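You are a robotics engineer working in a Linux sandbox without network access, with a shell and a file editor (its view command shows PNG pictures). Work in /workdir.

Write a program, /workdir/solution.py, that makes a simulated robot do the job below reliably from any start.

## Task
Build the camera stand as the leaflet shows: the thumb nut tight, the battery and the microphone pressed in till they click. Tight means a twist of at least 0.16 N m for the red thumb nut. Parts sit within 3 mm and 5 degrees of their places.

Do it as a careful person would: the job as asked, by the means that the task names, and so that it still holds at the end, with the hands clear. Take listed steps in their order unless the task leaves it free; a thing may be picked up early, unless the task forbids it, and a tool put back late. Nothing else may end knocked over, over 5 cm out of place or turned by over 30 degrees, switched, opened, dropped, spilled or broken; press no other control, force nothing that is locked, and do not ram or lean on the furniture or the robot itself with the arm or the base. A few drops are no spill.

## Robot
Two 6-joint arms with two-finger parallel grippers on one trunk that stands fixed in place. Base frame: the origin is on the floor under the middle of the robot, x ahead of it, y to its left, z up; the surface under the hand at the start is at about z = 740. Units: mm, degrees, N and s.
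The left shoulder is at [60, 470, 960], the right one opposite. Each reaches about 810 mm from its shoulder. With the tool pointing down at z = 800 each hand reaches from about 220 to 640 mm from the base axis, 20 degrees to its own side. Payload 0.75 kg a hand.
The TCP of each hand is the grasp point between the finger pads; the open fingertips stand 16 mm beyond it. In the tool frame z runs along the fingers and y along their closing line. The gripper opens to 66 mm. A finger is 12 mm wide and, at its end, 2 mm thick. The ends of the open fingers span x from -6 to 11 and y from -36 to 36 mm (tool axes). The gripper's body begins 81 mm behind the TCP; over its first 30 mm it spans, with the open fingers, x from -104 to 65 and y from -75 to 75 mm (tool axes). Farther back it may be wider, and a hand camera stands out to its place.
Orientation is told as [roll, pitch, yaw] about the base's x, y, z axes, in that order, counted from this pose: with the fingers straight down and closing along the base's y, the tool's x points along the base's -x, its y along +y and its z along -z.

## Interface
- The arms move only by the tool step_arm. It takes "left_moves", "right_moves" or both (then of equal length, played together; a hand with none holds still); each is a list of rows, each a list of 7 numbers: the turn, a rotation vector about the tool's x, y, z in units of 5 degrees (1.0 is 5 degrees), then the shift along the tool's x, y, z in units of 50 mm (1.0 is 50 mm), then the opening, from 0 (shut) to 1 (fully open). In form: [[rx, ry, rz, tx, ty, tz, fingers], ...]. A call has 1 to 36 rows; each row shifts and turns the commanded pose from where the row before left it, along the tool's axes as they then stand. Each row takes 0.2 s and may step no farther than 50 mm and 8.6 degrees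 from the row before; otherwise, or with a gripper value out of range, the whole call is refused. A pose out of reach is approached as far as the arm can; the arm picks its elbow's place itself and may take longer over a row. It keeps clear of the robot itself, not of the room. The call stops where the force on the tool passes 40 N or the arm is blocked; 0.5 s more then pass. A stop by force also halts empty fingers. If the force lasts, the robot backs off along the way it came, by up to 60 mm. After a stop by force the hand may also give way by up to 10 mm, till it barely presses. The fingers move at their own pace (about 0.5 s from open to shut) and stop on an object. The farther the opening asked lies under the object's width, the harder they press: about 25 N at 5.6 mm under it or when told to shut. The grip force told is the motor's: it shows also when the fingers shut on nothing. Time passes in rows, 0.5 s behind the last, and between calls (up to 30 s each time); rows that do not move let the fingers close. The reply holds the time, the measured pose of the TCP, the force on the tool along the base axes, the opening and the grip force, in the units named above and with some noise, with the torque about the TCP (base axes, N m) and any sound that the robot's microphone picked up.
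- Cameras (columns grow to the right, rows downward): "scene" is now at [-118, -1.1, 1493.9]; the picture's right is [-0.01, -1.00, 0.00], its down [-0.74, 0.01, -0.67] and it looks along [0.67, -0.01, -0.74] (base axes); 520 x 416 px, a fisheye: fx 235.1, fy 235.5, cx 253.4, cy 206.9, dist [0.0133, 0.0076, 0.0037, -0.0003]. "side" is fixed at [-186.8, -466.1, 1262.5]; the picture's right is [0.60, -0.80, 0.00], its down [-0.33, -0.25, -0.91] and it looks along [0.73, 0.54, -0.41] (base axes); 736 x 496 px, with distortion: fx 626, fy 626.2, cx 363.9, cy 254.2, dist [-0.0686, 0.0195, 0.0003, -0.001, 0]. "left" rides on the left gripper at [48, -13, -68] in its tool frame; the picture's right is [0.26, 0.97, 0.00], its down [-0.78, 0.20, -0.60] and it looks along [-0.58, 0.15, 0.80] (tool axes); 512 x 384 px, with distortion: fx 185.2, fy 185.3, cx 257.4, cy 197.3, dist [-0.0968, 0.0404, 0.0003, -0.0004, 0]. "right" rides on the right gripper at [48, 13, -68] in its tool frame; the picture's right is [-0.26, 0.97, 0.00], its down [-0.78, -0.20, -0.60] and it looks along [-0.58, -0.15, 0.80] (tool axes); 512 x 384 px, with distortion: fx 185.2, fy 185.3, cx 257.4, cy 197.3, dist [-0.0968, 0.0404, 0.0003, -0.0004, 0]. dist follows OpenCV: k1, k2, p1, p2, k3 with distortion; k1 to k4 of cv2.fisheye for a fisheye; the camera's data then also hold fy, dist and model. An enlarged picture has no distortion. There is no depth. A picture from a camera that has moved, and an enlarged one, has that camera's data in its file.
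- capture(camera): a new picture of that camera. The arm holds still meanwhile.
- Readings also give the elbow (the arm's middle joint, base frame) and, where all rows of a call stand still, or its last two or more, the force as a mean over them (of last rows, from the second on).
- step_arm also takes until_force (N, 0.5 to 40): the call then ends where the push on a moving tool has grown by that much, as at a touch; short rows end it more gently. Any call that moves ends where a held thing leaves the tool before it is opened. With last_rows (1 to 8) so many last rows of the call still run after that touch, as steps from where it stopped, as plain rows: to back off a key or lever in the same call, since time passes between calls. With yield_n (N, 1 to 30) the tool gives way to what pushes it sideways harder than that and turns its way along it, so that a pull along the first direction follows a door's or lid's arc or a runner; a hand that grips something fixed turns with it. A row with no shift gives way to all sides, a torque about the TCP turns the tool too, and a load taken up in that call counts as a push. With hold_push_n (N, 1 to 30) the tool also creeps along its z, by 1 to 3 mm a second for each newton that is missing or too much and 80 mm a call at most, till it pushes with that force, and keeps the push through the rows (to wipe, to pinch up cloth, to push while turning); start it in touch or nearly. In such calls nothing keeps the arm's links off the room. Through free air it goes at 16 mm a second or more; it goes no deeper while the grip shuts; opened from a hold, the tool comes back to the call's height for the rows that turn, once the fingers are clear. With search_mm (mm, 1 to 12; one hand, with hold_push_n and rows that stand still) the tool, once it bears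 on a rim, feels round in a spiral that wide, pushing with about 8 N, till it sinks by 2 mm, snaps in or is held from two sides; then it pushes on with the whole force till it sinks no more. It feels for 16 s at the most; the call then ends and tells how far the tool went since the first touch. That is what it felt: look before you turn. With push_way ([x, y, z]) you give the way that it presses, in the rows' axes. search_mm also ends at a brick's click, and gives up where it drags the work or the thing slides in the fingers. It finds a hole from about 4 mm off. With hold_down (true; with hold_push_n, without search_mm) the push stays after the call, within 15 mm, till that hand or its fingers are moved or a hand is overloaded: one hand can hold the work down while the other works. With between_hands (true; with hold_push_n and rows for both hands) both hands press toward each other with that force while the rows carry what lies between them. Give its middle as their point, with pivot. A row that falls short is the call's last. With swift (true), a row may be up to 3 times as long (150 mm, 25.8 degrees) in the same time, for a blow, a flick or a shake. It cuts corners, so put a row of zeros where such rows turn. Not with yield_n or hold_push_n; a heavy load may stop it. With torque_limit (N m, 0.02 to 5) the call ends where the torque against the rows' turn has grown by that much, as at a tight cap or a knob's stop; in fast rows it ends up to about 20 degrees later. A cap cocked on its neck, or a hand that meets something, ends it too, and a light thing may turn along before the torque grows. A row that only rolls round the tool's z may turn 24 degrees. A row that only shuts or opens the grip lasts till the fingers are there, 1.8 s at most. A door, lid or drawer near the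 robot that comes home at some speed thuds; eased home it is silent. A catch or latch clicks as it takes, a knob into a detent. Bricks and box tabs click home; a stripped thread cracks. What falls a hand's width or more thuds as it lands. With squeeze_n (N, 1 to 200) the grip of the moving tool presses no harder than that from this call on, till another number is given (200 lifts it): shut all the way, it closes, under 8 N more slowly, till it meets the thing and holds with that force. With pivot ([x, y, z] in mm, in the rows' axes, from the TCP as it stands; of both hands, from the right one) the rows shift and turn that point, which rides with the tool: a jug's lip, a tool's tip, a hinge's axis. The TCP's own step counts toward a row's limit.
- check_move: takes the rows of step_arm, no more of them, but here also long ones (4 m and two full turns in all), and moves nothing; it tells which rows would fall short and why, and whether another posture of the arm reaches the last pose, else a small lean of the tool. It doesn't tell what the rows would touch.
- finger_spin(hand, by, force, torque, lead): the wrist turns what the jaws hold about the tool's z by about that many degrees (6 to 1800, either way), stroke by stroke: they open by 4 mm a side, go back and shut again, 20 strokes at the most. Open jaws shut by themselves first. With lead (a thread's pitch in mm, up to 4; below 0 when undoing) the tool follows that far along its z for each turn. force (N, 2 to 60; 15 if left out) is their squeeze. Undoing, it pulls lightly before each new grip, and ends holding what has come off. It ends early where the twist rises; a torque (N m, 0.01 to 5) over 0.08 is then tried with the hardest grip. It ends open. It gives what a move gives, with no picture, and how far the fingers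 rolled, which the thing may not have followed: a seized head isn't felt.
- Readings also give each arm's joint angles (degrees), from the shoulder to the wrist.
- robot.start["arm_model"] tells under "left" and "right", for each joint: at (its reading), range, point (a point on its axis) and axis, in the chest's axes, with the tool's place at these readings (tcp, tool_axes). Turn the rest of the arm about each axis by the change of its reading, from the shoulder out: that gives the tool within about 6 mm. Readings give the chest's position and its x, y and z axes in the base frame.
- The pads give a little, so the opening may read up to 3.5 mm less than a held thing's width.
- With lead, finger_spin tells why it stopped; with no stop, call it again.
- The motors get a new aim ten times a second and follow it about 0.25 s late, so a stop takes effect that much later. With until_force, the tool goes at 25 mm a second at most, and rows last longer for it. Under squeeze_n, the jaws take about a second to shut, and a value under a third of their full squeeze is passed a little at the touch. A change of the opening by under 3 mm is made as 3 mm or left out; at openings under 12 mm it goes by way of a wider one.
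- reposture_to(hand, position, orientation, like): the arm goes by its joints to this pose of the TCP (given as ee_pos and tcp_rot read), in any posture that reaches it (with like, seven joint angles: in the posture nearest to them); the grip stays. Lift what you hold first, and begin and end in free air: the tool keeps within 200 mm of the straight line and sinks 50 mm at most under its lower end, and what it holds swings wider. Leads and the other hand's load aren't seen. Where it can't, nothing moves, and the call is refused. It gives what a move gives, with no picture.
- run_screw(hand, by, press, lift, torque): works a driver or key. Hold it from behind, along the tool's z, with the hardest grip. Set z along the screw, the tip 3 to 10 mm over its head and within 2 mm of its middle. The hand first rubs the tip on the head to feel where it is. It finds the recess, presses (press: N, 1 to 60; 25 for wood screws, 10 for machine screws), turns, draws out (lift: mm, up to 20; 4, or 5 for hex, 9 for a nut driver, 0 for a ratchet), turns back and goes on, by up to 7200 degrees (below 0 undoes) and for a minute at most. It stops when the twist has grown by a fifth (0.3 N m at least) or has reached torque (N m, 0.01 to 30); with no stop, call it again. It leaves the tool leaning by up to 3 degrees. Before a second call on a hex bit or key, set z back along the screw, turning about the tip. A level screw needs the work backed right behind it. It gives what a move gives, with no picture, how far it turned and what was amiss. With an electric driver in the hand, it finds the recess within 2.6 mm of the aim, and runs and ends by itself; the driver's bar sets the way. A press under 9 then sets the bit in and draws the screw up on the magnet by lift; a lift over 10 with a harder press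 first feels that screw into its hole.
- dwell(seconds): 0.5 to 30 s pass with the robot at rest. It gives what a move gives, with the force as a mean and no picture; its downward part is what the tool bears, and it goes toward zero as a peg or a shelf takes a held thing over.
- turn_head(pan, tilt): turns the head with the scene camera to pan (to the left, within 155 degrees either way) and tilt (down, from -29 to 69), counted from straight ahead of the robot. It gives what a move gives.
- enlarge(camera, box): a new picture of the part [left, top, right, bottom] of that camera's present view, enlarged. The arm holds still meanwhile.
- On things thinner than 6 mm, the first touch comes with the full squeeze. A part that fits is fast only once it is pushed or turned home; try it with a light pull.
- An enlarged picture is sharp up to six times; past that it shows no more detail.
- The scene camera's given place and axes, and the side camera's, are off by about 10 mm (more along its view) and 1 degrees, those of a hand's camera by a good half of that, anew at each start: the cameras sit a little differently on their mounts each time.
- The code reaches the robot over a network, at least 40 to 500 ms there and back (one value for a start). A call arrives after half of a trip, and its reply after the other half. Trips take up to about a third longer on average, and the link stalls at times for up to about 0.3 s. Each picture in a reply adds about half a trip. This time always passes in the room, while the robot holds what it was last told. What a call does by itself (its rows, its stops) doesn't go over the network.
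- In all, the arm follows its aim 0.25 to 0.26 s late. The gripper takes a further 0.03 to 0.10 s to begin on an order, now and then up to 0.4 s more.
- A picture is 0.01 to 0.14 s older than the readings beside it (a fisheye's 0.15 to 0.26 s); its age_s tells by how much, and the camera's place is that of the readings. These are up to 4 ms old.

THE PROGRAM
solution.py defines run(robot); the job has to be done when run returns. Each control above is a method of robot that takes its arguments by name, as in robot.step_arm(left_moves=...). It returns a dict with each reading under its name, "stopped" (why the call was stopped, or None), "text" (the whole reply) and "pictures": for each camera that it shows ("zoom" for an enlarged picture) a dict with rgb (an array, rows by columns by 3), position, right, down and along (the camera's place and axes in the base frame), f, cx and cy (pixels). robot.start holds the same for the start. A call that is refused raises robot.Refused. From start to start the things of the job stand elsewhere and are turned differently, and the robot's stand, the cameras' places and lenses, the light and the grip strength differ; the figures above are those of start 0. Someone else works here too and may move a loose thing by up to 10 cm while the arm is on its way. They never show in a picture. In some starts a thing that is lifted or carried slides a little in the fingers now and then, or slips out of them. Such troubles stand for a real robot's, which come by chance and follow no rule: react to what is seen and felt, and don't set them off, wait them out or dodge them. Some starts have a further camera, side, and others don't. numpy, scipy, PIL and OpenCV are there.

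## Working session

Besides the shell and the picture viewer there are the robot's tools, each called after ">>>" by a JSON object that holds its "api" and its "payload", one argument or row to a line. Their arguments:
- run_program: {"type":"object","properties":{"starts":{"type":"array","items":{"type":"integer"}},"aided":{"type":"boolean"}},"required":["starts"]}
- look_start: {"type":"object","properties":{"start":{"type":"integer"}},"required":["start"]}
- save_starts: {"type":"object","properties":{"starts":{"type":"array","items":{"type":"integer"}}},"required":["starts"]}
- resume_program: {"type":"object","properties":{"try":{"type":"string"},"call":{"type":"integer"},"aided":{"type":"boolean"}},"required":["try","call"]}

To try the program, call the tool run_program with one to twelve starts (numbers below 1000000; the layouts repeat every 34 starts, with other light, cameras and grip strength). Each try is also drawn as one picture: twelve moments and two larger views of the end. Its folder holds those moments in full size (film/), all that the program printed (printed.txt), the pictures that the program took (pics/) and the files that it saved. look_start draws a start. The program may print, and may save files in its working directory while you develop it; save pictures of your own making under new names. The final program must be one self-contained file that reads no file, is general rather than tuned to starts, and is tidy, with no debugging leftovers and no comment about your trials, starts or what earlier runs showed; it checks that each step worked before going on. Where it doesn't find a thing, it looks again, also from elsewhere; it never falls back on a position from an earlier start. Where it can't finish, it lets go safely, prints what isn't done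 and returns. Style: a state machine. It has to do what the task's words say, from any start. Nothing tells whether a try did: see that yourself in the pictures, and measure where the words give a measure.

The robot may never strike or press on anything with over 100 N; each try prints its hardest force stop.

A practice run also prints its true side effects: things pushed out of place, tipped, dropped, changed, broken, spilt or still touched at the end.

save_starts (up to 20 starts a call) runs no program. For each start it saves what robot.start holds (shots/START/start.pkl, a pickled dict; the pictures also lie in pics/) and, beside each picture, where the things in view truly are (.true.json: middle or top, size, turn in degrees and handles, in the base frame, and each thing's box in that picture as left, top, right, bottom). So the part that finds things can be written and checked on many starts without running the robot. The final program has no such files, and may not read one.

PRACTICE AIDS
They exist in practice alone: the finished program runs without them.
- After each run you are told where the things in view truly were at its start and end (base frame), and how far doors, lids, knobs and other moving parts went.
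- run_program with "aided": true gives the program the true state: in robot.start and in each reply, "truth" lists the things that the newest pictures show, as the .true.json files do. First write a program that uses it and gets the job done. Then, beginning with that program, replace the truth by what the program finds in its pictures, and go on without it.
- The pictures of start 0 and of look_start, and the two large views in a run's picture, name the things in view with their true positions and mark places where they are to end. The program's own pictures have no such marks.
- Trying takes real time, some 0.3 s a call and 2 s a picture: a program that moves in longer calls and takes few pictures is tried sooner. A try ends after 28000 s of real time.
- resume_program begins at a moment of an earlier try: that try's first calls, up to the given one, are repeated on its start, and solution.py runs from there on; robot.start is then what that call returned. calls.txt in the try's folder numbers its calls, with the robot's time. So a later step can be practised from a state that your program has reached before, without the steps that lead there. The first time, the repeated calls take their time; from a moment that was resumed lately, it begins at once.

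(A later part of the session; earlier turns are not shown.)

```bash
cd /workdir && cat src/00_head.py src/30_parts.py src/70_plan.py
```

```text
"""Builds the camera stand of the leaflet with two arms.

The parts are known as simple meshes. They are found and followed by fitting those meshes to the
pictures; the fixed board is the reference that calibrates the cameras and the soft arms. A state
machine takes each part through look, pick, (re-lay), fit and check, in the leaflet's order.
A part that the head camera misses is sought with the hands' cameras, or felt for under cloth.
Units: mm, degrees, N. Poses are 4 x 4 matrices.
"""
import copy
import functools
import itertools

import cv2
import numpy as np
from scipy.spatial.transform import Rotation

# ---------------------------------------------------------------- the kit
# The world frame is the board's: its origin lies on the table under the board's middle, x points
# away from the robot and y to its left.

WOOD, GREEN, BLACK, WHITE, RED, ORANGE, BLUE, STEEL, GLASS, NAVY = range(10)
MAT, FOOT = 9.0, 19.0
SOCKET, TRAY, GRID = (-5.0, 44.8), (-5.0, 106.9), (-5.0, -63.6)
COLUMN_HOLDER = (75.0, 362.0)
CRADLE, PIN = 110.2, -62.1
LEAFLET_LEAN = 27.0
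# Flat tops of the board and of what is fixed on it: x, y, half sizes, height.
TERRACES = [(0, 0, 150, 395, MAT), (-5, 2.5, 68, 127.5, FOOT), (*SOCKET, 19, 19, 53), (*TRAY, 32, 17, 29),
            (-79.6, -206.3, 18, 24, 24.5), (85.3, -345.7, 14, 14, 27), (*COLUMN_HOLDER, 20, 20, 39)]


def ground(points, margin=0.0, terraces=TERRACES):
    """Height of the table or the board under these points."""
    height = np.zeros(np.shape(points)[:-1])
    for x, y, half_x, half_y, top in terraces:
        over = (np.abs(points[..., 0] - x) < half_x + margin) & (np.abs(points[..., 1] - y) < half_y + margin)
        height[over] = top
    return height


def floor(points):
    """The same without the small things that stand on the board."""
    return ground(points, terraces=TERRACES[:2])


def board_mesh():
    mesh = Mesh().box(WOOD, -150, 150, -395, 395, 0, 7.2).decal(GREEN, rect(144, 389.2, MAT - 0.3))
    for x, y, half_x, half_y, top in TERRACES[4:]:
        mesh.stack(WOOD, (half_x, half_y, MAT), (half_x, half_y, top), x=x, y=y)
    return mesh.decal(WOOD, circle(13.9, TERRACES[4][4] + 0.1, *TERRACES[4][:2]))


def leaflet_mesh():
    """The leaflet's panel with the frames of its drawings; the origin is the middle of its lower edge."""
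    T = frame(rot_y(LEAFLET_LEAN) @ [[0, 0, -1], [-1, 0, 0], [0, 1, 0]])
    mesh = Mesh().loft(WHITE, *[apply(T, rect(209, 150.5, z, 0, 152.5)) for z in (-3, 0)])
    for half_x, half_y, x in ((201, 132, 0), (201, 44, 0), (50.2, 132, -50.2), (50.2, 132, 50.2)):
        mesh.decal(WHITE, apply(T, rect(half_x, half_y, 0.1, x, 142)))
    return mesh


def foot_mesh():
    mesh = Mesh().stack(BLACK, (68, 127.5, MAT), (68, 127.5, FOOT - 1), (67, 126.5, FOOT), x=-5, y=2.5)
    mesh.decal(WHITE, rect(55.7, 55.7, FOOT + 0.1, *GRID)).decal(RED, circle(6.5, FOOT + 0.2, *GRID, n=16))
    mesh.stack(BLACK, (18.9, 18.9, FOOT), (18.9, 18.9, 53), (11.7, 11.7, 53), (10.3, 10.3, 51.6), (10.3, 10.3, FOOT),
               x=SOCKET[0], y=SOCKET[1], hollow=True)
    return mesh.stack(BLACK, (32.1, 16.9, FOOT), (32.1, 16.9, 28.8), (29.6, 14.6, 28.8), (28.3, 13.3, 27.5),
                      (28.3, 13.3, FOOT), x=TRAY[0], y=TRAY[1], hollow=True)


def column_mesh():
    mesh = Mesh().stack(STEEL, (10, 10, 0), (10, 10, 140))
    mesh.stack(STEEL, (7.05, 7.05, 140), (7.05, 7.05, 160.4), (5.5, 5.5, 162))
    return mesh.lathe(STEEL, (4, 162), (4, 173), (3, 174), n=16)


def arm_mesh():
    mesh = Mesh().box(BLACK, -77.8, -14.9, -10.8, 10.8, 0, 7.2).box(BLACK, 14.9, CRADLE - 33.9, -10.8, 10.8, 0, 7.2)
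    mesh.stack(BLACK, (14.9, 14.9, 0), (14.9, 14.9, 22), (7.3, 7.3, 22), (7.3, 7.3, 0), hollow=True)
    mesh.lathe(STEEL, (4.05, 7.2), (4.05, 33.2), (2.7, 37), x=PIN, n=16)
    mesh.stack(BLACK, (33.9, 24.9, 0), (33.9, 24.9, 17.2), (32, 23, 17.2), (30.5, 21.5, 15.7), (30.5, 21.5, 0),
               x=CRADLE, hollow=True)
    a = np.radians(np.arange(0, 360, 15))
    hole = np.c_[np.cos(a), np.sin(a), 0 * a]
    rim = hole / np.maximum(np.abs(hole[:, :1]) / 30.5, np.abs(hole[:, 1:2]) / 21.5) + [CRADLE, 0, 0]
    hole = 14.8 * hole + [CRADLE, 0, 0]
    mesh.loft(BLACK, rim, rim + 6.9 * UP, hole + 6.9 * UP, hole, hollow=True, edges=False)
    mesh.lathe(BLACK, (14.81, 0), (14.81, 6.9), (14.8, 6.9), (14.8, 0), x=CRADLE, n=24, hollow=True)
    for turn, inner in ((0, 33.9), (90, 24.9), (180, None), (270, 24.9)):
        T = frame(rot_z(turn), (CRADLE, 0, 0))
        if inner:
            mesh.loft(BLACK, *[apply(T, rect((69 - inner) / 2, 5.8, z, (69 + inner) / 2)) for z in (0, 7)])
        mesh.loft(BLACK, *[apply(T, rect(half, 5.8, z, 69 - half)) for half, z in ((2.2, 7), (2.2, 13.8), (1, 16))])
    return mesh


def camera_mesh():
    mesh = Mesh().block(BLUE, 30, 21, 13, 43, 1.5).lathe(BLACK, (10.5, 0), (12, 1.5), (12, 13))
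    mesh.decal(GLASS, rect(10, 14.9, 43.1, 17.1)).decal(GLASS, rect(10, 14.9, 43.1, -17.1))
    return mesh.decal(STEEL, circle(4.1, 43.1, n=16)).decal(BLACK, circle(2.4, 43.2, n=16))


def microphone_mesh():
    mesh = Mesh().lathe(WOOD, (0.8, 0), (1.7, 1.5), (1.7, 14), n=12).lathe(STEEL, (8, 14), (8, 34), n=24)
    return mesh.lathe(BLACK, (8.7, 34), (12, 37.3), (12, 54), (8.3, 60), n=24)


def tube_mesh(colour, *profile, n=32):
    return Mesh().lathe(colour, *profile, hollow=True, n=n)


def nut_mesh():
    return tube_mesh(RED, (9.5, 0), (9.5, 4.4), (15, 4.5), (15, 14.55), (14.55, 15), (4.75, 15), (4.3, 14.55), (4.3, 0),
                     n=40)


class Part:
    """A part of the kit, and what is known of it at present.

    anchor: the middle of its main patch of colour. order: how many turns about its z leave it the same.
    ups: its directions that can point up when it lies about; the steady ones come first.
    pinches: (point, closing axis, width) for the fingertips. seat: its pose on the part named base.
    travel: how far it moves from the first touch to its seat. fastening: what is done to it there.
    can_be_felt: it is small enough to be hidden by a cloth, and stands firm under a touch on its flat top.
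    """

    def __init__(self, name, mesh, colour, anchor, order, ups, steady, pinches, base, seat, travel, fastening=None):
        self.name, self.mesh, self.colour, self.anchor = name, mesh, colour, np.array(anchor, float)
        self.order, self.ups, self.steady, self.pinches = order, unit(ups), steady, pinches
        self.base, self.seat, self.travel, self.fastening = base, seat, travel, fastening
        self.corners = np.unique(mesh.quads.reshape(-1, 3).round(2), axis=0)
        self.skin = mesh.surface(3.0)[0]
        self.dabs, faces = mesh.surface(3.0 * np.sqrt(len(self.skin) / 150))
        self.dab_colours = mesh.colours[faces]
        self.radius = np.linalg.norm(self.corners - self.anchor, axis=1).max()
        self.sprawl = np.linalg.norm((self.corners - self.anchor) @ rot_between(self.ups[0], UP)[:2].T, axis=1).max()
        self.twins = frame(rot_z(np.arange(order) * 360 / order))
        self.rise = max(45.0, travel + 25)
        self.entry = 2.0 if fastening == "thread" else 4.0
        self.sway = 2.0 if name in ("ring light", "thumb nut") else 0.8
        self.can_be_felt = name in ("battery", "thumb nut", "counterweight")
        self.play = spread(0.3, 0.7) if base else spread((0.7, 0.7, 0.05), (0.05, 0.05, 0.3))
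        self.pose, self.ink, self.threaded, self.seated = None, np.zeros(4), False, False
        self.sightings, self.felt = [], False

    @property
    def round(self):
        return self.order > 4

    def found_at(self, pose, felt=False):
        """Notes that the part has been seen, or felt, lying loose at a new pose."""
        self.pose, self.ink, self.threaded, self.seated = pose, np.zeros(4), False, False
        self.sightings, self.felt = self.sightings + [self.middle()], felt

    def left_its_place(self):
        self.pose, self.felt = None, False

    def chain(self):
        """The parts that carry this one in the stand, from the foot up, and itself."""
        return (self.base.chain() if self.base else ()) + (self,)

    def place(self):
        """Its pose in the finished stand."""
        return self.base.place() @ self.seat if self.base else self.pose

    def middle(self, pose=None):
        return apply(self.pose if pose is None else pose, self.anchor)

    def lying(self, up, yaw, x, y):
        """Its pose when it lies with its anchor over x, y."""
        R = rot_z(yaw) @ rot_between(up, UP)
        height = floor(np.array([x, y])) - ((self.corners - self.anchor) @ R[2]).min()
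        return frame(R, (x, y, height)) @ shift(*-self.anchor)

    def yaws(self, up, step):
        """The turns about the vertical that give different looks."""
        if up[2] > 0.999:
            return [0.0] if self.round else np.arange(0, 360 / self.order, step)
        return np.arange(0, 360, step)

    def nearest_twin(self, pose, like):
        """Of the poses that look the same as pose, the one nearest to like."""
        M = pose[:3, :3].T @ like[:3, :3]
        turn = np.degrees(np.arctan2(M[1, 0] - M[0, 1], M[0, 0] + M[1, 1]))
        if not self.round:
            turn = np.round(turn * self.order / 360) * 360 / self.order
        return pose @ frame(rot_z(turn))


def make_kit():
    """The parts by their names, in the leaflet's order."""
    X, Y, Z = np.eye(3)
    parts = [
        Part("foot", foot_mesh(), BLACK, (-5, 2.5, FOOT), 1, [Z], 1, [], None, np.eye(4), 0),
        Part("battery", Mesh().block(ORANGE, 28, 13, 0, 26, 1.3), ORANGE, (0, 0, 13), 2, [Z, Y, X, -Z], 2,
             [((0, 0, 23), Y, 26), ((0, 0, 23), X, 56), ((0, 0, 13), X, 56), ((0, 0, 13), Z, 26)],
             "foot", shift(*TRAY, FOOT), 10, "click"),
        Part("column", column_mesh(), STEEL, (0, 0, 80), 4, [Z, X], 2,
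             [((0, 0, 85), Y, 20), ((0, 0, 120), Y, 20)], "foot", shift(*SOCKET, FOOT), 34),
        Part("arm", arm_mesh(), BLACK, (CRADLE, 0, 9), 1, [Z], 1,
             [((0, 0, 13), Y, 30), ((0, 0, 18), X, 30)], "column", frame(rot_z(-90), (0, 0, 140)), 22),
        Part("thumb nut", nut_mesh(), RED, (0, 0, 9), 24, [Z, X], 1,
             [((0, 0, 11.5), Y, 30)], "column", shift(0, 0, 162.4), 11.6, "thread"),
        Part("counterweight", tube_mesh(STEEL, (19, 0), (19, 24), (5.5, 24), (4.3, 22.8), (4.3, 0)), STEEL,
             (0, 0, 12), 24, [Z, X], 1, [((0, 0, 14), Y, 38)], "arm", shift(PIN, 0, 7.2), 30),
        Part("ring light", tube_mesh(STEEL, (64, 0), (64, 17), (63, 18), (46.6, 18), (45.6, 17), (45.6, 0), n=64),
             STEEL, (0, 0, 14), 36, [Z], 1, [((0, 54.8, 13), Y, 18.4), ((0, 54.8, 16), Y, 18.4)],
             "arm", shift(CRADLE, 0, 7), 9),
        Part("camera", camera_mesh(), BLUE, (0, 0, 28), 2, [Z, Y, X, -Z, (0, 0.81, 0.59), (0.58, 0, 0.81)], 3,
             [((0, 0, 34), Y, 42), ((0, 0, 34), X, 60), ((0, 0, 28), X, 60)],
             "arm", shift(CRADLE, 0, -6.1), 10.3),
        Part("microphone", microphone_mesh(), BLACK, (0, 0, 46), 24, [X, (0.95, 0, -0.3), (0.75, 0, 0.66), Z], 1,
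             [((0, 0, 44), Y, 24), ((0, 0, 51), Y, 24), ((0, 0, 24), Y, 16), ((0, 0, 4.5), Y, 3.4)],
             "camera", shift(0, 0, 29), 14, "click"),
    ]
    kit = {part.name: part for part in parts}
    for part in parts:
        part.base = kit.get(part.base)
    return kit


# ---------------------------------------------------------------- the gripper, and what is in its way

FINGERTIP = 16.0
# The rail, the motor, the bracket and the camera: x, y and z ranges in the tool's frame.
HOUSING = np.array([[-26, 30, -75, 75, -105, -78], [-34, 22, -22, 22, -160, -105], [-106, -34, -23, 23, -142, -100],
                    [28, 68, -26, 26, -92, -60]], float)
# Room that is kept round the fingertips, the fingers, the housing and the arm's links: as a rule, where it is tight,
# and as a last resort, when a fingertip may touch the table.
ROOM, SNUG, GRAZING = (2.0, 6.0, 13.0, 48.0), (1.0, 3.0, 6.0, 42.0), (-2.5, 3.0, 6.0, 42.0)
PLAYS = 6.0, 9.0, 13.0, 20.0
# How far a way may lead in toward the shoulder, and up, near its ends.
DETOURS = np.array([(0, 50), (0, 110), (0, 200), (70, 40), (70, 130), (150, 80), (150, 200)], float)
# The front edge of the robot's platform, with some room: x and z in the base frame.
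PLATFORM = 198.0, 846.0
CELL, CORNER, CELLS = 2.0, np.array([-320.0, -700.0]), np.array([380, 700])


def finger_section(z, width):
    """The corners of a finger's cross-section at height z of the tool's frame."""
    back = FINGERTIP - max(z, -45)
    x0, x1, y0, y1 = -1.4 - 0.36 * back, 8.5 + 0.31 * back, 0.07 * back, 1.6 + 0.38 * back
    return rect((x1 - x0) / 2, (y1 - y0) / 2, z, (x0 + x1) / 2, (width + y0 + y1) / 2)


def fingers_mesh(width):
    mesh = Mesh()
    for side in (1, -1):
        mesh.loft(BLACK, *[(finger_section(z, width) * [1, side, 1])[::side] for z in (-80, -45, -15, FINGERTIP)])
    return mesh


def fingertips_mesh(width):
    """The exact outline of the fingers' ends, by which a hand camera finds its place on the tool."""
    mesh = Mesh()
    root = np.array([[16.1, 16.5, -20], [-15, 14, -20], [-13.5, 3.26, -20], [18.3, 2.1, -20]])
    for side in (1, -1):
        sections = root + [0, width / 2, 0], finger_section(FINGERTIP, width)
        mesh.loft(BLACK, *[(section * [1, side, 1])[::side] for section in sections])
    keep = mesh.ends[:, :, 2].max(1) > 0
    mesh.ends, mesh.sides, mesh.sharp = mesh.ends[keep], mesh.sides[keep], np.zeros(keep.sum(), bool)
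    return mesh


def gripper_mesh(width):
    mesh = fingers_mesh(width).lathe(BLACK, (40, -260), (40, -160), n=8)
    for box in HOUSING:
        mesh.box(BLACK, *box)
    return mesh


@functools.lru_cache(None)
def gripper_points(width):
    """Points on the gripper, each with the number of the room that it needs."""
    points, rooms = [], []
    for z in (16, 11, 6, 0, -7, -15, -25, -35, -45, -62):
        section = finger_section(z, width)
        section = np.r_[section, (section[[0, 2]] + section[[1, 3]]) / 2]
        points += [section, section * [1, -1, 1]]
        rooms += [0 if z > -30 else 1] * 12
    for box in HOUSING:
        ticks = [np.linspace(a, b, int((b - a) / 26) + 2) for a, b in box.reshape(3, 2)]
        grid = np.array(list(itertools.product(ticks[0], ticks[1], box[4:])))
        points.append(grid)
        rooms += [2] * len(grid)
    points.append(np.array([[0, 0, -165], [0, 0, -200.0]]))
    return np.concatenate(points), np.array(rooms + [3, 3])


def fouls(points, width):
    """Whether any of these points of the tool's frame is in the way of jaws that close to this width."""
    x, y, z = points.T
    back = FINGERTIP - z
    hit = (back > -2) & (x > -2.5 - 0.36 * back) & (x < 9.5 + 0.31 * back) \
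        & (np.abs(y) > width / 2 + 2 + 0.07 * back) & (np.abs(y) < width / 2 + 14 + 0.38 * back)
    for box in HOUSING:
        hit |= np.all((points > box[::2] - 12) & (points < box[1::2] + 12), 1)
    return hit.any()


class Relief:
    """The heights of all that stands on the table, widened by each of the rooms."""
< truncated lines 303-347 >
        ahead, above = (in_base[:, k, :3] @ points.T + in_base[:, k, 3:] - edge for k, edge in zip((0, 2), PLATFORM))
        return np.min([self.clearance(poses, points, rooms),
                       (forearm[..., 2] - self.tops[(3,) + self.cells(forearm)] - 15).min(1),
                       np.maximum(ahead, above + np.clip(ahead, -60, 0)).min(1)], 0)

    def route(self, arm, goal, width, load=None):
        """A path of joint positions to the goal that keeps clear of everything."""
        def detours(q):
            T = arm.linkage.forward(q)
            inward = unit((arm.linkage.shoulder - T[:3, 3]) * [1, 1, 0])
            moved = frame(p=DETOURS @ np.array([inward, UP])) @ T
            return [q, *np.clip(arm.linkage.inverse(moved), JOINT_RANGE[0] - 5, JOINT_RANGE[1] + 2)]

        wanted = min(30, self.arm_clearance(arm, np.array([arm.q, goal]), width, load).min() - 2)
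        best = (-np.inf, None, None)
        for vias in itertools.product(detours(arm.q), detours(goal)):
            corners = [arm.q, *vias, goal]
            path = np.concatenate([np.linspace(a, b, int(np.abs(b - a).max() / 1.5) + 2)[1:]
                                   for a, b in zip(corners, corners[1:])])
            from_ends = np.minimum(np.abs(path - arm.q).max(1), np.abs(path - goal).max(1))
            clearance = self.arm_clearance(arm, path, width, load)
            short = np.minimum(wanted + 2.5 * from_ends, 40) - clearance
            score = -max(short.max(), 0) - 0.05 * len(path)
            if score > best[0]:
                best = (score, path, clearance.min())
        if best[2] < min(wanted, 0) - 3:
            raise Setback(f"no free way for the {arm.name} arm")
        return best[1]


# ---------------------------------------------------------------- choosing grasps

BACK_OFF = 65.0
SHALLOW = 4.5
REGRASP_COST = 4.0
# Between strokes the jaws open well beyond the corners of the hub under the nut.
STROKE_STEP, STROKE_OPENING = 5, 56


def discomfort(q):
    """Grows as the joints near their limits or a singular posture; infinite beyond them."""
    margin = np.minimum(q - JOINT_RANGE[0], JOINT_RANGE[1] - q) / [10, 12, 25, 60, 25, 25]
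    return np.where(margin.min(-1) < 0, np.inf, np.sum(np.maximum(1 - margin, 0) ** 2, -1))


class Grasps:
    """Ways to hold a part: poses[k, i] is the tool's pose in the part's frame, for its twin i."""

    def __init__(self, poses, widths, costs):
        self.poses, self.widths, self.costs = np.array(poses), np.array(widths), np.array(costs)

    @classmethod
    def of(cls, part):
        poses, widths, costs = [], [], []
        skin = np.r_[part.skin, part.corners]
        for (rank, (point, axis, width)), shy in itertools.product(enumerate(part.pinches), (0.0, SHALLOW)):
            for y, angle in itertools.product((axis, -axis), np.arange(0, 360, 5.0)):
                z = exp_rot(angle * y) @ np.cross(y, np.eye(3)[int(abs(y[0]) > 0.5)])
                G = frame(np.c_[np.cross(y, z), y, z], point) @ shift(*-PINCH - shy * UP)
                known = poses and np.abs(np.array(poses) - G).max((2, 3)).min() < 1e-3
                if not known and not fouls(apply(inv(G), skin), width):
                    poses.append(part.twins @ G)
                    widths.append(width)
                    costs.append(0.3 * rank + (not 10 < width < 50) + 0.4 * shy)
        return cls(poses, widths, costs)

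    def like(self, grasp):
        """Which of these grasps resemble that one."""
        return np.sum(self.poses[..., :3, :3] * grasp[:3, :3], (2, 3)).max(1) > 1 + 2 * np.cos(np.radians(20))

    def rate(self, arm, pose, relief, rise, play, steepest):
        """The cost of each grasp on the part at a pose, where the jaws should have this play; and its best twin."""
        tools = (pose @ self.poses).reshape(-1, 4, 4)
        kinds = np.repeat(np.arange(len(self.poses)), self.poses.shape[1])
        tilt = np.degrees(np.arccos(np.clip(-tools[:, 2, 2], -1, 1)))
        cost = np.where(tilt < steepest, (tilt / 45) ** 2 + 0.3 * (tools[:, 2, 0] > 0.1), np.inf)
        for moved in (lambda T: T, lambda T: shift(z=rise) @ T, lambda T: T @ shift(z=-BACK_OFF)):
            live = np.flatnonzero(np.isfinite(cost))
            cost[live] += discomfort(arm.calibration.joints(moved(tools[live]), exact=False)) / 2
        for width in np.unique(self.widths):
            live = np.flatnonzero(np.isfinite(cost) & (self.widths[kinds] == width))
            plays = relief.play(tools[live], width)
            cost[live] += np.where(plays > 0, 1.2 * np.maximum(1 - plays / play, 0), np.inf)
            live = live[plays > 0]
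            clear = np.minimum(*(relief.arm_clearance(arm, arm.joints(tools[live] @ shift(z=-back)), width)
                                 for back in (0, BACK_OFF)))
            cost[live] += np.where(clear < 0, np.inf, 0.5 * np.exp(-np.abs(clear) / 2))
        cost = cost.reshape(self.poses.shape[:2])
        return cost.min(1) + self.costs / 2, cost.argmin(1)


class Move:
    """One pick and place: the arm, its grasp and the jaws' width on the part, and where the part goes."""

    def __init__(self, part, arm, grasp, width, target, final, room, cost=0.0):
        self.part, self.arm, self.grasp, self.width = part, arm, grasp, width
        self.target, self.final, self.room, self.cost = target, final, room, cost
        self.origin, self.failures, self.looks, self.torques = None, 0, 0, []


def free_spots(part, arms, relief):
    """A few roomy places on the mat, within easy reach of one arm or of both."""
    def distance(taken):
        return CELL * cv2.distanceTransform(1 - taken.astype(np.uint8), cv2.DIST_L2, 5)[relief.cells(spots)]

    spots = np.array(list(itertools.product(np.arange(-120.0, 121, 10), np.arange(-360.0, 361, 10))))
    room, elbow_room = distance(relief.top != MAT), distance(relief.top > FOOT + 1)
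    merit = np.minimum(elbow_room, 70) + np.minimum(room, part.sprawl + 15) - 1e4 * (room < 0.75 * part.sprawl + 6)
    far = np.array([np.linalg.norm(spots - arm.shoulder[:2], axis=1) for arm in arms])
    chosen = []
    for strain, count in ((np.abs(far[0] - 430), 2), (np.abs(far[1] - 430), 2), (far.max(0) - 560, 3)):
        score = merit - 0.4 * np.maximum(strain, 0)
        for _ in range(count):
            if score.max() > -5e3:
                chosen.append(spots[np.argmax(score)])
                score[np.linalg.norm(spots - chosen[-1], axis=1) < 45] = -np.inf
    return chosen


def resting_places(part, spots):
    return [part.lying(up, yaw, *spot) for spot in spots for up in part.ups[:part.steady] for yaw in part.yaws(up, 30)]


def without(things, part):
    return {other: pose for other, pose in things.items() if other is not part}


class Planner:
    """Chooses the picks and places. It is given things: the poses of the parts, by part."""

    def __init__(self, parts, arms):
        self.parts, self.arms = parts, arms
        self.grasps = {part: Grasps.of(part) for part in parts}
        self.penalties = {part: np.zeros((2, len(self.grasps[part].poses))) for part in parts}

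    def blame(self, move):
        """Makes a grasp that has failed, and those like it, dearer."""
        self.penalties[move.part][self.arms.index(move.arm)] += 0.7 * self.grasps[move.part].like(move.grasp)

    def rate(self, part, pose, relief, rise=40, play=20, steepest=60):
        """The costs and the best twins, by arm and grasp."""
        return np.array([self.grasps[part].rate(arm, pose, relief, rise, play, steepest) for arm in self.arms])

    def when_due(self, part, things):
        """The other things as they will be at a part's turn."""
        return {**without(things, part), **{other: other.place() for other in self.parts[:self.parts.index(part)]}}

    def way(self, part, things, room=ROOM, aside=None):
        """The first move of a part's cheapest way to its seat, by way of the mat if need be.

        With aside, a list of spots, the part goes to one of them, to be taken from there at its turn."""
        relief, later = Relief(without(things, part), room), Relief(self.when_due(part, things), max(room, SNUG))
        start, start_twins = self.rate(part, things[part], relief, part.rise, steepest=75).swapaxes(0, 1)
        start = start + self.penalties[part] + 3 * (room != ROOM)
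        places, rated = [part.place()], [self.rate(part, part.place(), later, part.travel + 25, 9, 100)]
        if np.isfinite(start.min()) and (aside or (start + rated[0][:, 0]).min() > start.min() + REGRASP_COST):
            places += resting_places(part, aside or free_spots(part, self.arms, relief))
            rated += [self.rate(part, pose, later) for pose in places[1:]]
        costs = np.array(rated)[:, :, 0]
        to_go = np.r_[0, np.full(len(places) - 1, np.inf)]
        for _ in range(3):
            to_go[1:] = (costs[1:] + (costs + to_go[:, None, None]).min(0)).min((1, 2)) + REGRASP_COST
        if aside is not None:
            to_go[0], rated = np.inf, rated[:1] + [self.rate(part, pose, relief) for pose in places[1:]]
        total = start + np.array(rated)[:, :, 0] + to_go[:, None, None]
        place, hand, kind = np.unravel_index(np.argmin(total), total.shape)
        grasps = self.grasps[part]
        grasp, there = grasps.poses[kind, [int(start_twins[hand, kind]), int(rated[place][hand, 1, kind])]]
        return Move(part, self.arms[hand], grasp, grasps.widths[kind], places[place] @ there @ inv(grasp),
                    bool(place == 0), room, total.min())

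    def rescue(self, part, things):
        """The move that brings a part into the open, if the stand is going to shut it in."""
        for room in (ROOM, SNUG):
            now, later = (self.rate(part, things[part], Relief(others, room), part.rise, steepest=75)[:, 0].min()
                          for others in (without(things, part), self.when_due(part, things)))
            if later < min(now + REGRASP_COST / 2, np.inf) or self.penalties[part].max() > 2:
                break
            move = self.way(part, things, room, aside=free_spots(part, self.arms, Relief(things)))
            if move.cost < later + REGRASP_COST + 3:
                return move
        return None

    def clearing(self, blocker, due, things):
        """The move that takes a part out of the way of the one that is due."""
        gain = self.way(due, without(things, blocker)).cost
        spots = [spot for spot in free_spots(blocker, self.arms, Relief(things)) if gain < 2 * REGRASP_COST
                 and self.way(due, {**things, blocker: blocker.lying(UP, 0, *spot)}).cost < gain + 1]
        move = self.way(blocker, things, aside=spots)
        move.cost += gain - 2
        return move

    def next_move(self, due, things):
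        """The best move toward fitting the part that is due, or None."""
        waiting = [part for part in things if self.parts.index(part) > self.parts.index(due)]
        for part in waiting:
            if move := self.rescue(part, things):
                return move
        moves = [self.way(due, things)]
        if moves[0].cost > 2 * REGRASP_COST:
            moves.append(self.way(due, things, SNUG))
            moves += [self.clearing(part, due, things) for part in waiting
                      if min(np.linalg.norm(part.middle() - spot) for spot in (due.middle(), due.place()[:3, 3])) < 200]
        move = min(moves, key=lambda move: move.cost)
        if not np.isfinite(move.cost):
            move = self.way(due, things, GRAZING)
        return move if np.isfinite(move.cost) else None

    def laying(self, move, grasp, things):
        """The easiest way to put a held part down on the mat, or else back where it came from."""
        part, arm, laying = move.part, move.arm, copy.copy(move)
        laying.grasp, laying.target, laying.final = grasp, move.origin, False
        grasps = Grasps([part.twins @ grasp], [move.width], [0])
        for room in (move.room, GRAZING):
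            relief = Relief(things, room)
            rated = [(grasps.rate(arm, place, relief, 40, 20, 85), place)
                     for place in resting_places(part, free_spots(part, [arm, arm], relief))]
            options = [(-cost[0], place @ part.twins[twin[0]]) for (cost, twin), place in rated if cost[0] < np.inf]
            if options:
                laying.target, laying.room = best_of(options)[1], room
                break
        return laying

    def strokes(self, nut, things):
        """The arm and the grasp that turn the nut farthest in one stroke."""
        relief, grasps, options = Relief(without(things, nut)), self.grasps[nut], []
        for (hand, arm), (kind, grasp) in itertools.product(enumerate(self.arms), enumerate(grasps.poses[:, 0])):
            tilt = angle_between(grasp[:3, 2], -UP)
            if tilt < 65 and not grasps.costs[kind]:
                span, begin = longest_stroke(arm, nut.pose, grasp, relief)
                cost = (tilt / 90) ** 2 + 0.3 * self.penalties[nut][hand, kind] - np.log(span + 1)
                options += [Move(nut, arm, grasp, grasps.widths[kind], begin, True, ROOM, cost)] * int(span >= 20)
        if not options:
            raise Setback(f"no hand can turn the {nut.name}")
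        return min(options, key=lambda move: move.cost)


def lookout(arm, spot, side, relief):
    """Joint positions from which a hand's camera looks at a spot from the board's middle, or from so far aside."""
    heading = np.degrees(np.arctan2(spot[1], spot[0] + 60)) + side
    poses = np.array([frame(rot_z(heading + aside) @ rot_y(180 - slant), spot) @ shift(z=-distance) @ frame(rot_z(roll))
                      @ frame(rot_x(-12)) @ inv(arm.camera) for aside, slant, distance, roll in itertools.product(
                          (0, -20, 20), (55, 45, 30), (230, 280), np.arange(0, 360, 20))])
    q = arm.joints(poses)
    cost = discomfort(q) + np.arange(len(q)) // 18 * 0.15 + 2 * (1 + poses[:, 2, 2])
    cost[relief.arm_clearance(arm, q, FULL_OPENING) < 25] = np.inf
    return q[np.argmin(cost)] if np.isfinite(cost.min()) else None


def can_turn(arm, tools, relief):
    """Which of a row of tool poses round the nut the arm can pass through, with its jaws open."""
    q = arm.calibration.joints(tools, exact=False)
    free = (relief.clearance(tools, *gripper_points(STROKE_OPENING + 2)) > 0) & (discomfort(q) < 1.2) & (q[:, 2] > 36)
    free[1:] &= np.abs(np.diff(q, axis=0)).max(1) < 3 * STROKE_STEP
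    return free


def longest_stroke(arm, nut, grasp, relief):
    """How far, at the most, this grasp can turn the nut clockwise; and the nut's pose where that stroke begins."""
    poses = nut @ frame(rot_z(np.arange(720, 0, -STROKE_STEP)))
    edges = np.flatnonzero(np.diff(np.r_[0, can_turn(arm, poses @ grasp, relief), 0])).reshape(-1, 2)
    if not len(edges):
        return 0.0, nut
    first, last = edges[np.argmax(edges[:, 1] - edges[:, 0])]
    return STROKE_STEP * (last - first - 1), poses[first]
```

```bash
cd /workdir && sed -n 1,360p src/80_job.py
```

```text
# ---------------------------------------------------------------- the job

PARKED = np.array([-45.0, -26, 115, 0, 88, 0])
TRIES, SETBACKS = 16, 80
EASIEST_FIRST = "column", "ring light", "arm", "camera", "battery", "thumb nut", "microphone", "counterweight"
HOVER = 3.5
# The nut: its pitch, the length of its thread and the last stretch of it (degrees), and the twist that it gets.
PITCH, THREAD, CAREFUL_FROM, TIGHT = 1.25, 2160.0, 90.0, 0.2
# Where, beside the measured seat, a part is tried again when it does not go in.
HOPS = [(0, 0)] * 3 + [r * rot_z(a)[:2, 0] for r, n in ((1.4, 4), (2.6, 7)) for a in np.arange(n) * 360 / n]
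# Places that a hand looks at when the head camera does not find a part, and the sides (degrees) that it looks from.
LOOKOUTS = [(40, -450), (40, 450), (130, 330), (130, -330), (130, 120), (130, -120), (-130, -400), (-130, 400),
            (-150, -130), (-150, 130), (-20, -250), (-20, 250)]
SIDES = 0, 50, -50


def way_out(pose):
    """The direction in which a part leaves a pose: along its own z where it stands, else straight up."""
    return pose[:3, 2] if pose[2, 2] > 0.99 else UP


class Job:
    """The state machine. Each state is a method that does one step and names the next."""

    def __init__(self, robot):
        self.rig = Rig(robot)
        self.arms = self.rig.arms
        self.kit = make_kit()
        self.parts = list(self.kit.values())
        self.planner = Planner(self.parts, self.arms)
        self.barred = {part: [] for part in self.parts}
        self.tries, self.searches, self.touches = (dict.fromkeys(self.parts, 0) for _ in range(3))
        self.foot, self.battery = self.parts[:2]
        self.foot.pose, self.foot.seated = self.foot.seat, True
        self.part = self.move = self.grip = None
        self.covered = np.zeros(0, complex)
        self.setbacks, self.to_turn = 0, THREAD

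    def run(self):
        state = self.start
        while state:
            try:
                state = state()
            except (Setback, ValueError, cv2.error) as setback:
                print(f"Setback: {setback}.")
                self.setbacks += 1
                state = self.recover if self.setbacks < SETBACKS + 5 else None
        for part in self.parts:
            if not part.seated:
                print(f"Not done: the {part.name} is not fitted.")

    # ------------------------------------------------------------ what is where

    def things(self, *but):
        """The poses of the parts that have been found, by part."""
        return {part: part.pose for part in self.parts if part.pose is not None and part not in but}

    def relief(self, *but):
        return Relief(self.things(*but), self.move.room if self.move else ROOM)

    def bodies(self, *but):
        """The board and the parts; in a fit, those of the stand move with what carries them."""
        return {None: BOARD, **{part: Body(part.mesh, pose, part.chain() if part.seated else (), part.seated)
                                for part, pose in self.things(*but).items()}}

    def stand_play(self, centre):
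        return {part: carried(part.play, part.pose, centre) for part in self.parts if part.seated}

    def hand_views(self, arm, points):
        """The whole picture of a hand's camera and one of these points enlarged, without the fingers."""
        views = [self.rig.hand_view(arm), self.rig.hand_view(arm, apply(inv(arm.pose), points))]
        for view in views:
            view.cover(fingers_mesh(arm.width), np.eye(4), view.f / 70)
            view.pose = arm.pose @ view.pose
        return views

    def views_at_stand(self, arm, pose):
        """What the hand's camera and the head's show of the part at a pose, and of what it goes on."""
        focus = np.r_[apply(pose, self.part.corners), cube(pose[:3, 3] - 10 * UP, 22)]
        scene = self.rig.scene_view(np.r_[focus, cube(pose[:3, 3], 45)])
        scene.cover(gripper_mesh(arm.width), arm.pose, scene.f / 300)
        return self.hand_views(arm, focus) + [scene]

    def locate(self, arm, views, bodies, centre, priors=None, searched=()):
        """Fits the bodies to the views, and corrects the arm's calibration by what is fixed among them."""
        H, doubt = arm.calibration.forecast(arm.q, centre)
        priors = {"hand": doubt, "scene": spread(0.5, 0.1), **self.stand_play(centre), **(priors or {})}
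        fit = Fit(views, list(bodies.values()), priors, centre).solve("hand", *searched)
        if fit.matched(BOARD)[0] > 0.3 or fit.matched()[0] > 0.4:
            arm.calibration.learn(H, doubt, *fit.found("hand"))
        return fit

    def look_at_held(self):
        """Measures how the part sits in the jaws; gives the pose that it is to take."""
        arm, part, final = self.move.arm, self.part, self.move.final
        pose = arm.pose @ self.grip
        views = self.views_at_stand(arm, pose) if final else self.hand_views(arm, apply(pose, part.corners))
        slid = twist_between(inv(self.move.grasp), self.grip, PINCH) * [1, 0, 1, 0, 1, 0]
        guess, best = twist(slid, PINCH) @ inv(self.move.grasp), (0.0, None, None)
        for mm, degrees in ((2.5, 4), (7, 15)):
            bodies = self.bodies(part)
            held = bodies[part] = Body(part.mesh, arm.pose @ guess, ("hand", "grip"))
            doubt = spread((mm, 0.8, mm), (part.sway, degrees, 0.8))
            priors = {"grip": carried(doubt, arm.pose @ shift(*PINCH), pose[:3, 3])}
            fit = self.locate(arm, views, bodies, pose[:3, 3], priors, ("grip",) + part.chain()[1:-1] * final)
            if fit.matched(held)[0] > best[0]:
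                target = bodies[part.base].pose @ part.seat if final else self.move.target
                best = fit.matched(held)[0], inv(arm.pose) @ held.pose, target
            if best[0] > 0.5:
                break
        if best[0] < 0.25:
            if final:
                raise Setback(f"the {part.name} is not seen in the jaws")
            return self.move.target
        self.grip = best[1]
        if part is self.battery and final and print_on(arm.pose @ self.grip, views, []) + part.ink[0] < -INK / 3:
            part.ink[0] = -INK
            raise Setback("the battery's label is not up")
        return part.nearest_twin(best[2], self.move.target)

    def look_closely(self, arm, doubt):
        """Measures the part with a hand's camera; tells whether it is seen about there, and whether it is hidden."""
        part, bodies = self.part, self.bodies(self.part)
        views = self.hand_views(arm, cube(part.middle(), min(part.radius, 70) + 10))
        self.locate(arm, views, bodies, part.middle())
        others = scenery(bodies)
        views = [view.looking_for(part, others) for view in views]
        score, pose = weigh(part, part.pose, views, others, doubt)
        hidden = colour_match(part, part.pose, views, others)[1] < 0.6
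        enough = 2 * FAINT if hidden else FAINT
        flat = laid_flat(part, pose if score > enough else part.pose, views[0].pose[:3, 3])
        if flat is not None:
            H, hand = arm.calibration.forecast(arm.q, part.middle(flat))
            body = Body(part.mesh, flat, ("part",))
            priors = {"hand": hand, "part": spread((3, 3, 0.3), (0.4, 0.4, 5))}
            fit = Fit(views, [body] + others, priors, part.middle(flat)).solve("part")
            flat_score = weigh(part, body.pose, views, others, spread(0.1, 0.1))[0]
            if flat_score > max(enough, 0.85 * score):
                arm.calibration.learn(H, hand, *fit.found("hand"))
                score, pose = flat_score, body.pose
        if score > enough:
            part.pose = part.nearest_twin(pose, part.pose)
            if part is self.battery:
                read_label(part, views, others)
        return score > enough, hidden

    def look_at_seat(self, arm, enough=FAINT):
        """Measures the part where it was let go on the stand; gives its pose relative to its seat."""
        part, bodies = self.part, self.bodies()
        views = self.views_at_stand(arm, part.pose)
        self.locate(arm, views, bodies, part.pose[:3, 3], searched=part.chain()[1:-1])
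        seat = part.nearest_twin(bodies[part.base].pose @ part.seat, part.pose)
        del bodies[part]
        guesses = seat, part.pose, seat @ shift(z=(inv(seat) @ part.pose)[2, 3])
        score, pose = best_of(weigh(part, pose, views, scenery(bodies), spread(1.5, 1.5)) for pose in guesses)
        if score < enough:
            raise Setback(f"the {part.name} is not seen in its place")
        part.pose = part.nearest_twin(pose, part.pose)
        return inv(seat) @ part.nearest_twin(pose, seat)

    def track(self, part, views):
        """Checks by the head camera's views that a part is where it was, and else looks for it all over."""
        others, fitted = scenery(self.bodies(part)), part.seated or part.threaded
        views = [view.looking_for(part, others) for view in views]
        enough = np.clip(0.3 + 0.05 * (len(self.barred[part]) - self.searches[part]), POSSIBLE, LIKELY)
        if part.pose is not None:
            score = weigh(part, part.pose, views, others, spread(2, 3))[0]
            if score > (POSSIBLE if fitted else LIKELY) or colour_match(part, part.pose, views, others)[1] < 0.5:
                return
            enough = max(score + 0.1, 0.35)
        better, pose = find(part, views, others, self.barred[part])
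        if POSSIBLE < better < SURE:
            close = self.rig.scene_view(cube(part.middle(pose), part.radius + 30)).looking_for(part, others)
            better, pose = best_of([(0.9 * better, pose), find(part, [close], others, self.barred[part])])
        if fitted:
            if better < SURE or np.linalg.norm(part.middle(pose) - part.middle()) < 8:
                return
            print(f"The {part.name} has come off.")
        elif better < enough:
            return
        part.found_at(pose)

    def look_out(self, spot, side):
        """Takes a hand to where it sees a spot on the table from one side; gives its views, if it can get there."""
        arm, relief, centre = self.arms[0 if spot[1] > 0 else 1], self.relief(), np.r_[spot, 15.0]
        q = lookout(arm, centre, side, relief)
        if q is None:
            return []
        self.make_way_for(arm)
        arm.opening = FULL_OPENING
        self.travel(arm, q, relief)
        views, bodies = self.hand_views(arm, cube(centre, (90, 90, 15))), self.bodies(self.part)
        self.locate(arm, views, bodies, centre)
        return [views[1].looking_for(self.part, scenery(bodies))]

    def may_feel(self):
        return self.part.can_be_felt and len(self.covered) > 0 and self.touches[self.part] < 2 * TOUCHES

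    # ------------------------------------------------------------ ways of moving

    def travel(self, arm, goal, relief):
        """Takes an arm, with what it holds, to these joint positions."""
        load = None if self.grip is None else apply(self.grip, np.r_[self.part.dabs, self.part.corners[::3]])
        arm.regain_aim()
        arm.follow(relief.route(arm, goal, arm.width, load))

    def park(self, arm):
        if not arm.parked:
            self.travel(arm, PARKED, self.relief())
            arm.lose_aim()
            arm.parked = True

    def make_way_for(self, arm):
        self.park(self.arms[1 - self.arms.index(arm)])

    def holding(self):
        width = self.move.width
        return self.grip is not None and max(width - 5, EMPTY) < self.move.arm.width < width + 2.5

    def clicked_home(self):
        return self.part.fastening == "click" and self.rig.clicked

    def check_hold(self):
        if not self.holding():
            raise Setback(f"the jaws do not hold the {self.part.name}")

    def opening(self, tool):
        """How wide the jaws can be round the part, at this pose of the tool."""
        play = self.relief(self.part).play(tool[None], self.move.width)[0]
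        return min(self.move.width + max(play, PLAYS[0]), FULL_OPENING)

    def let_go(self, arm):
        """Opens the jaws and draws them back."""
        arm.ease()
        arm.grip(max(arm.width + 4, self.opening(arm.pose)))
        self.grip = None
        arm.line(arm.pose @ shift(z=-BACK_OFF))

    def lift(self):
        """Lifts the held part clear of where it is; one that is fast gets no more than a light pull."""
        arm, start = self.move.arm, self.move.arm.pose
        self.check_hold()
        arm.line(shift(z=20 if self.part.fastening else 35) @ start)
        if arm.pose[2, 3] < start[2, 3] + 4:
            self.let_go(arm)
            raise Setback(f"the {self.part.name} is stuck")
        arm.line(shift(z=self.part.rise) @ start)
        self.check_hold()

    def height(self, target):
        """How far the held part is above a pose."""
        return (self.move.arm.pose @ self.grip - target)[:3, 3] @ way_out(target)

    def tool_for(self, target, height):
        return shift(*height * way_out(target)) @ target @ inv(self.grip)

    def bring(self, target, height, slack=1.0):
        """Brings the held part to a height above a pose."""
        self.move.arm.move(self.tool_for(target, height), self.grip[:3, 3], slack)

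    def lower(self, target, touch):
        """Lowers the held part toward a pose till it is held up; gives its height."""
        return self.move.arm.lower(self.tool_for(target, 0), self.grip[:3, 3], touch, way_out(target))

    def set_down(self):
        """Lowers the held part onto whatever is under it."""
        arm, relief = self.move.arm, self.relief()
        drop = relief.arm_clearance(arm, arm.q[None], arm.width, apply(self.grip, self.part.dabs))[0]
        arm.line(shift(z=-max(drop, 0)) @ arm.pose)
        self.lower(shift(z=-40) @ arm.pose @ self.grip, np.inf)

    def wiggle(self, target, force):
        """Rubs and twists the held part a little with the wrist, while pressing on it."""
        arm, tip = self.move.arm, self.grip[:3, 3]
        down, lead = arm.downward(tip)
        aim = arm.at_ease(arm.q) + 2 * down + lead + arm.strain(-force * UP, tip)
        aim += arm.steer(arm.error(self.tool_for(target, self.height(target)), tip), tip)
        rubs = [arm.steer([1.5 * np.cos(a), 1.5 * np.sin(a), 0, 0, 0, 2.5 * np.sin(a / 2)], tip)
                for a in np.arange(1, 13) * np.pi / 3]
        arm.command([aim + rub for rub in rubs] + [aim] * 2)
        return self.height(target)

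    def push_home(self, target):
        """Presses ever harder on the held part, and eases off again; tells whether it has clicked."""
        arm, tip = self.move.arm, self.grip[:3, 3]
        down, lead = arm.downward(tip)
        aim = arm.at_ease(arm.q) + 3 * down + lead
        for force in range(4, 42, 3):
            arm.command([aim + arm.strain(-force * UP, tip)] * 3)
            if self.rig.clicked or np.linalg.norm(arm.force) > 35 or self.height(target) < -13:
                break
        arm.command([arm.rest] * 2)
        arm.command([aim - lead] * 2)
        arm.ease()
        return self.rig.clicked

    def stroke(self, grasp, push, most=340):
        """Turns the nut clockwise as far as the arm can; gives the joints' path, and whether the nut is tight.

        The twist is the torque's rise, in the last few readings, over that at the same point of earlier strokes."""
        arm, part, begin = self.move.arm, self.part, self.part.pose

        def turned_by(angle):
            return begin @ frame(rot_z(-angle), np.multiply.outer(-angle / 360 * PITCH, UP))

        angles = np.arange(0.0, most, STROKE_STEP)
        free = can_turn(arm, turned_by(angles) @ grasp, self.relief(part))
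        angles = angles[:3 + np.argmin(np.r_[free[3:], False])]
        path = arm.joints(turned_by(angles) @ grasp)
        lead = np.clip(np.gradient(path, axis=0) / 0.15, -1, 1) * arm.drag(path)
        aims = arm.at_ease(path) + lead + arm.strain(-push * UP, PINCH, path)
        earlier, angle, rises = np.array(self.move.torques).reshape(-1, 2), 0.0, np.zeros(4)
        while angle < angles[-1] and rises.mean() < TIGHT:
            step = min(2.5 if self.to_turn < CAREFUL_FROM or rises[-1] > 0.15 else 30.0, angles[-1] - angle)
            ticks = angle + step * np.minimum(np.arange(1, step / STROKE_STEP + 2) * STROKE_STEP / step, 1)
            arm.command(np.array([np.interp(ticks, angles, joint) for joint in aims.T]).T)
            angle, self.to_turn = angle + step, self.to_turn - step
            part.pose = turned_by(angle)
            alike = earlier[np.abs(earlier[:, 0] - angle) < 31]
            usual = np.average(alike[:, 1], weights=32 - np.abs(alike[:, 0] - angle)) if len(alike) else 0.06
            rises = np.r_[rises[1:], arm.upright_torque - usual]
            if rises[-1] < 0.1:
                self.move.torques.append((angle, arm.upright_torque))
        return path, rises.mean() >= TIGHT

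    # ------------------------------------------------------------ states: getting to know the table

    def start(self):
        """Clears the head camera's view and finds the board."""
        for arm in self.arms:
            arm.regain_aim()
            arm.follow(np.linspace(arm.q, PARKED, 30), speed=35)
            arm.parked = True
        self.rig.face_table()
        for half in (160, 200, 130):
            picture = self.rig.enlarged("scene", np.array([[260 - half, 208], [260 + half, 208]]))
            view = View(picture, camera_pose(picture))
            if find_board(view, list(self.bodies().values())):
                self.rig.base = view.pose @ inv(camera_pose(picture))
                views = self.table_views(spread(4, 0.4))
                if not any(find_leaflet(self.rig.scene_view(cube((300, 0, 130), (100, half_y, 135))))
                           for half_y in (280, 400)):
                    print("The leaflet is not seen; the hands keep clear of the back of the table.")
                self.covered = covered_spots(views)
                for arm in self.arms:
                    arm.calibration.base = self.rig.base
                self.kit["column"].pose = shift(*COLUMN_HOLDER, MAT)
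                return self.calibrate
        print("The board was not found.")
        return None

    def table_views(self, doubt):
        """Three enlarged views that cover the table; they also correct the head camera's pose."""
        views = [self.rig.scene_view(cube((10, y, 15), (250, 190, 15))) for y in (330, 0, -330)]
        priors = {"scene": doubt, **self.stand_play(np.zeros(3))}
        fit = Fit(views, list(self.bodies().values()), priors, np.zeros(3), count=600).solve("scene")
        self.rig.base = fit.motion("scene") @ self.rig.base
        return views

    def follow_foot(self, views):
```

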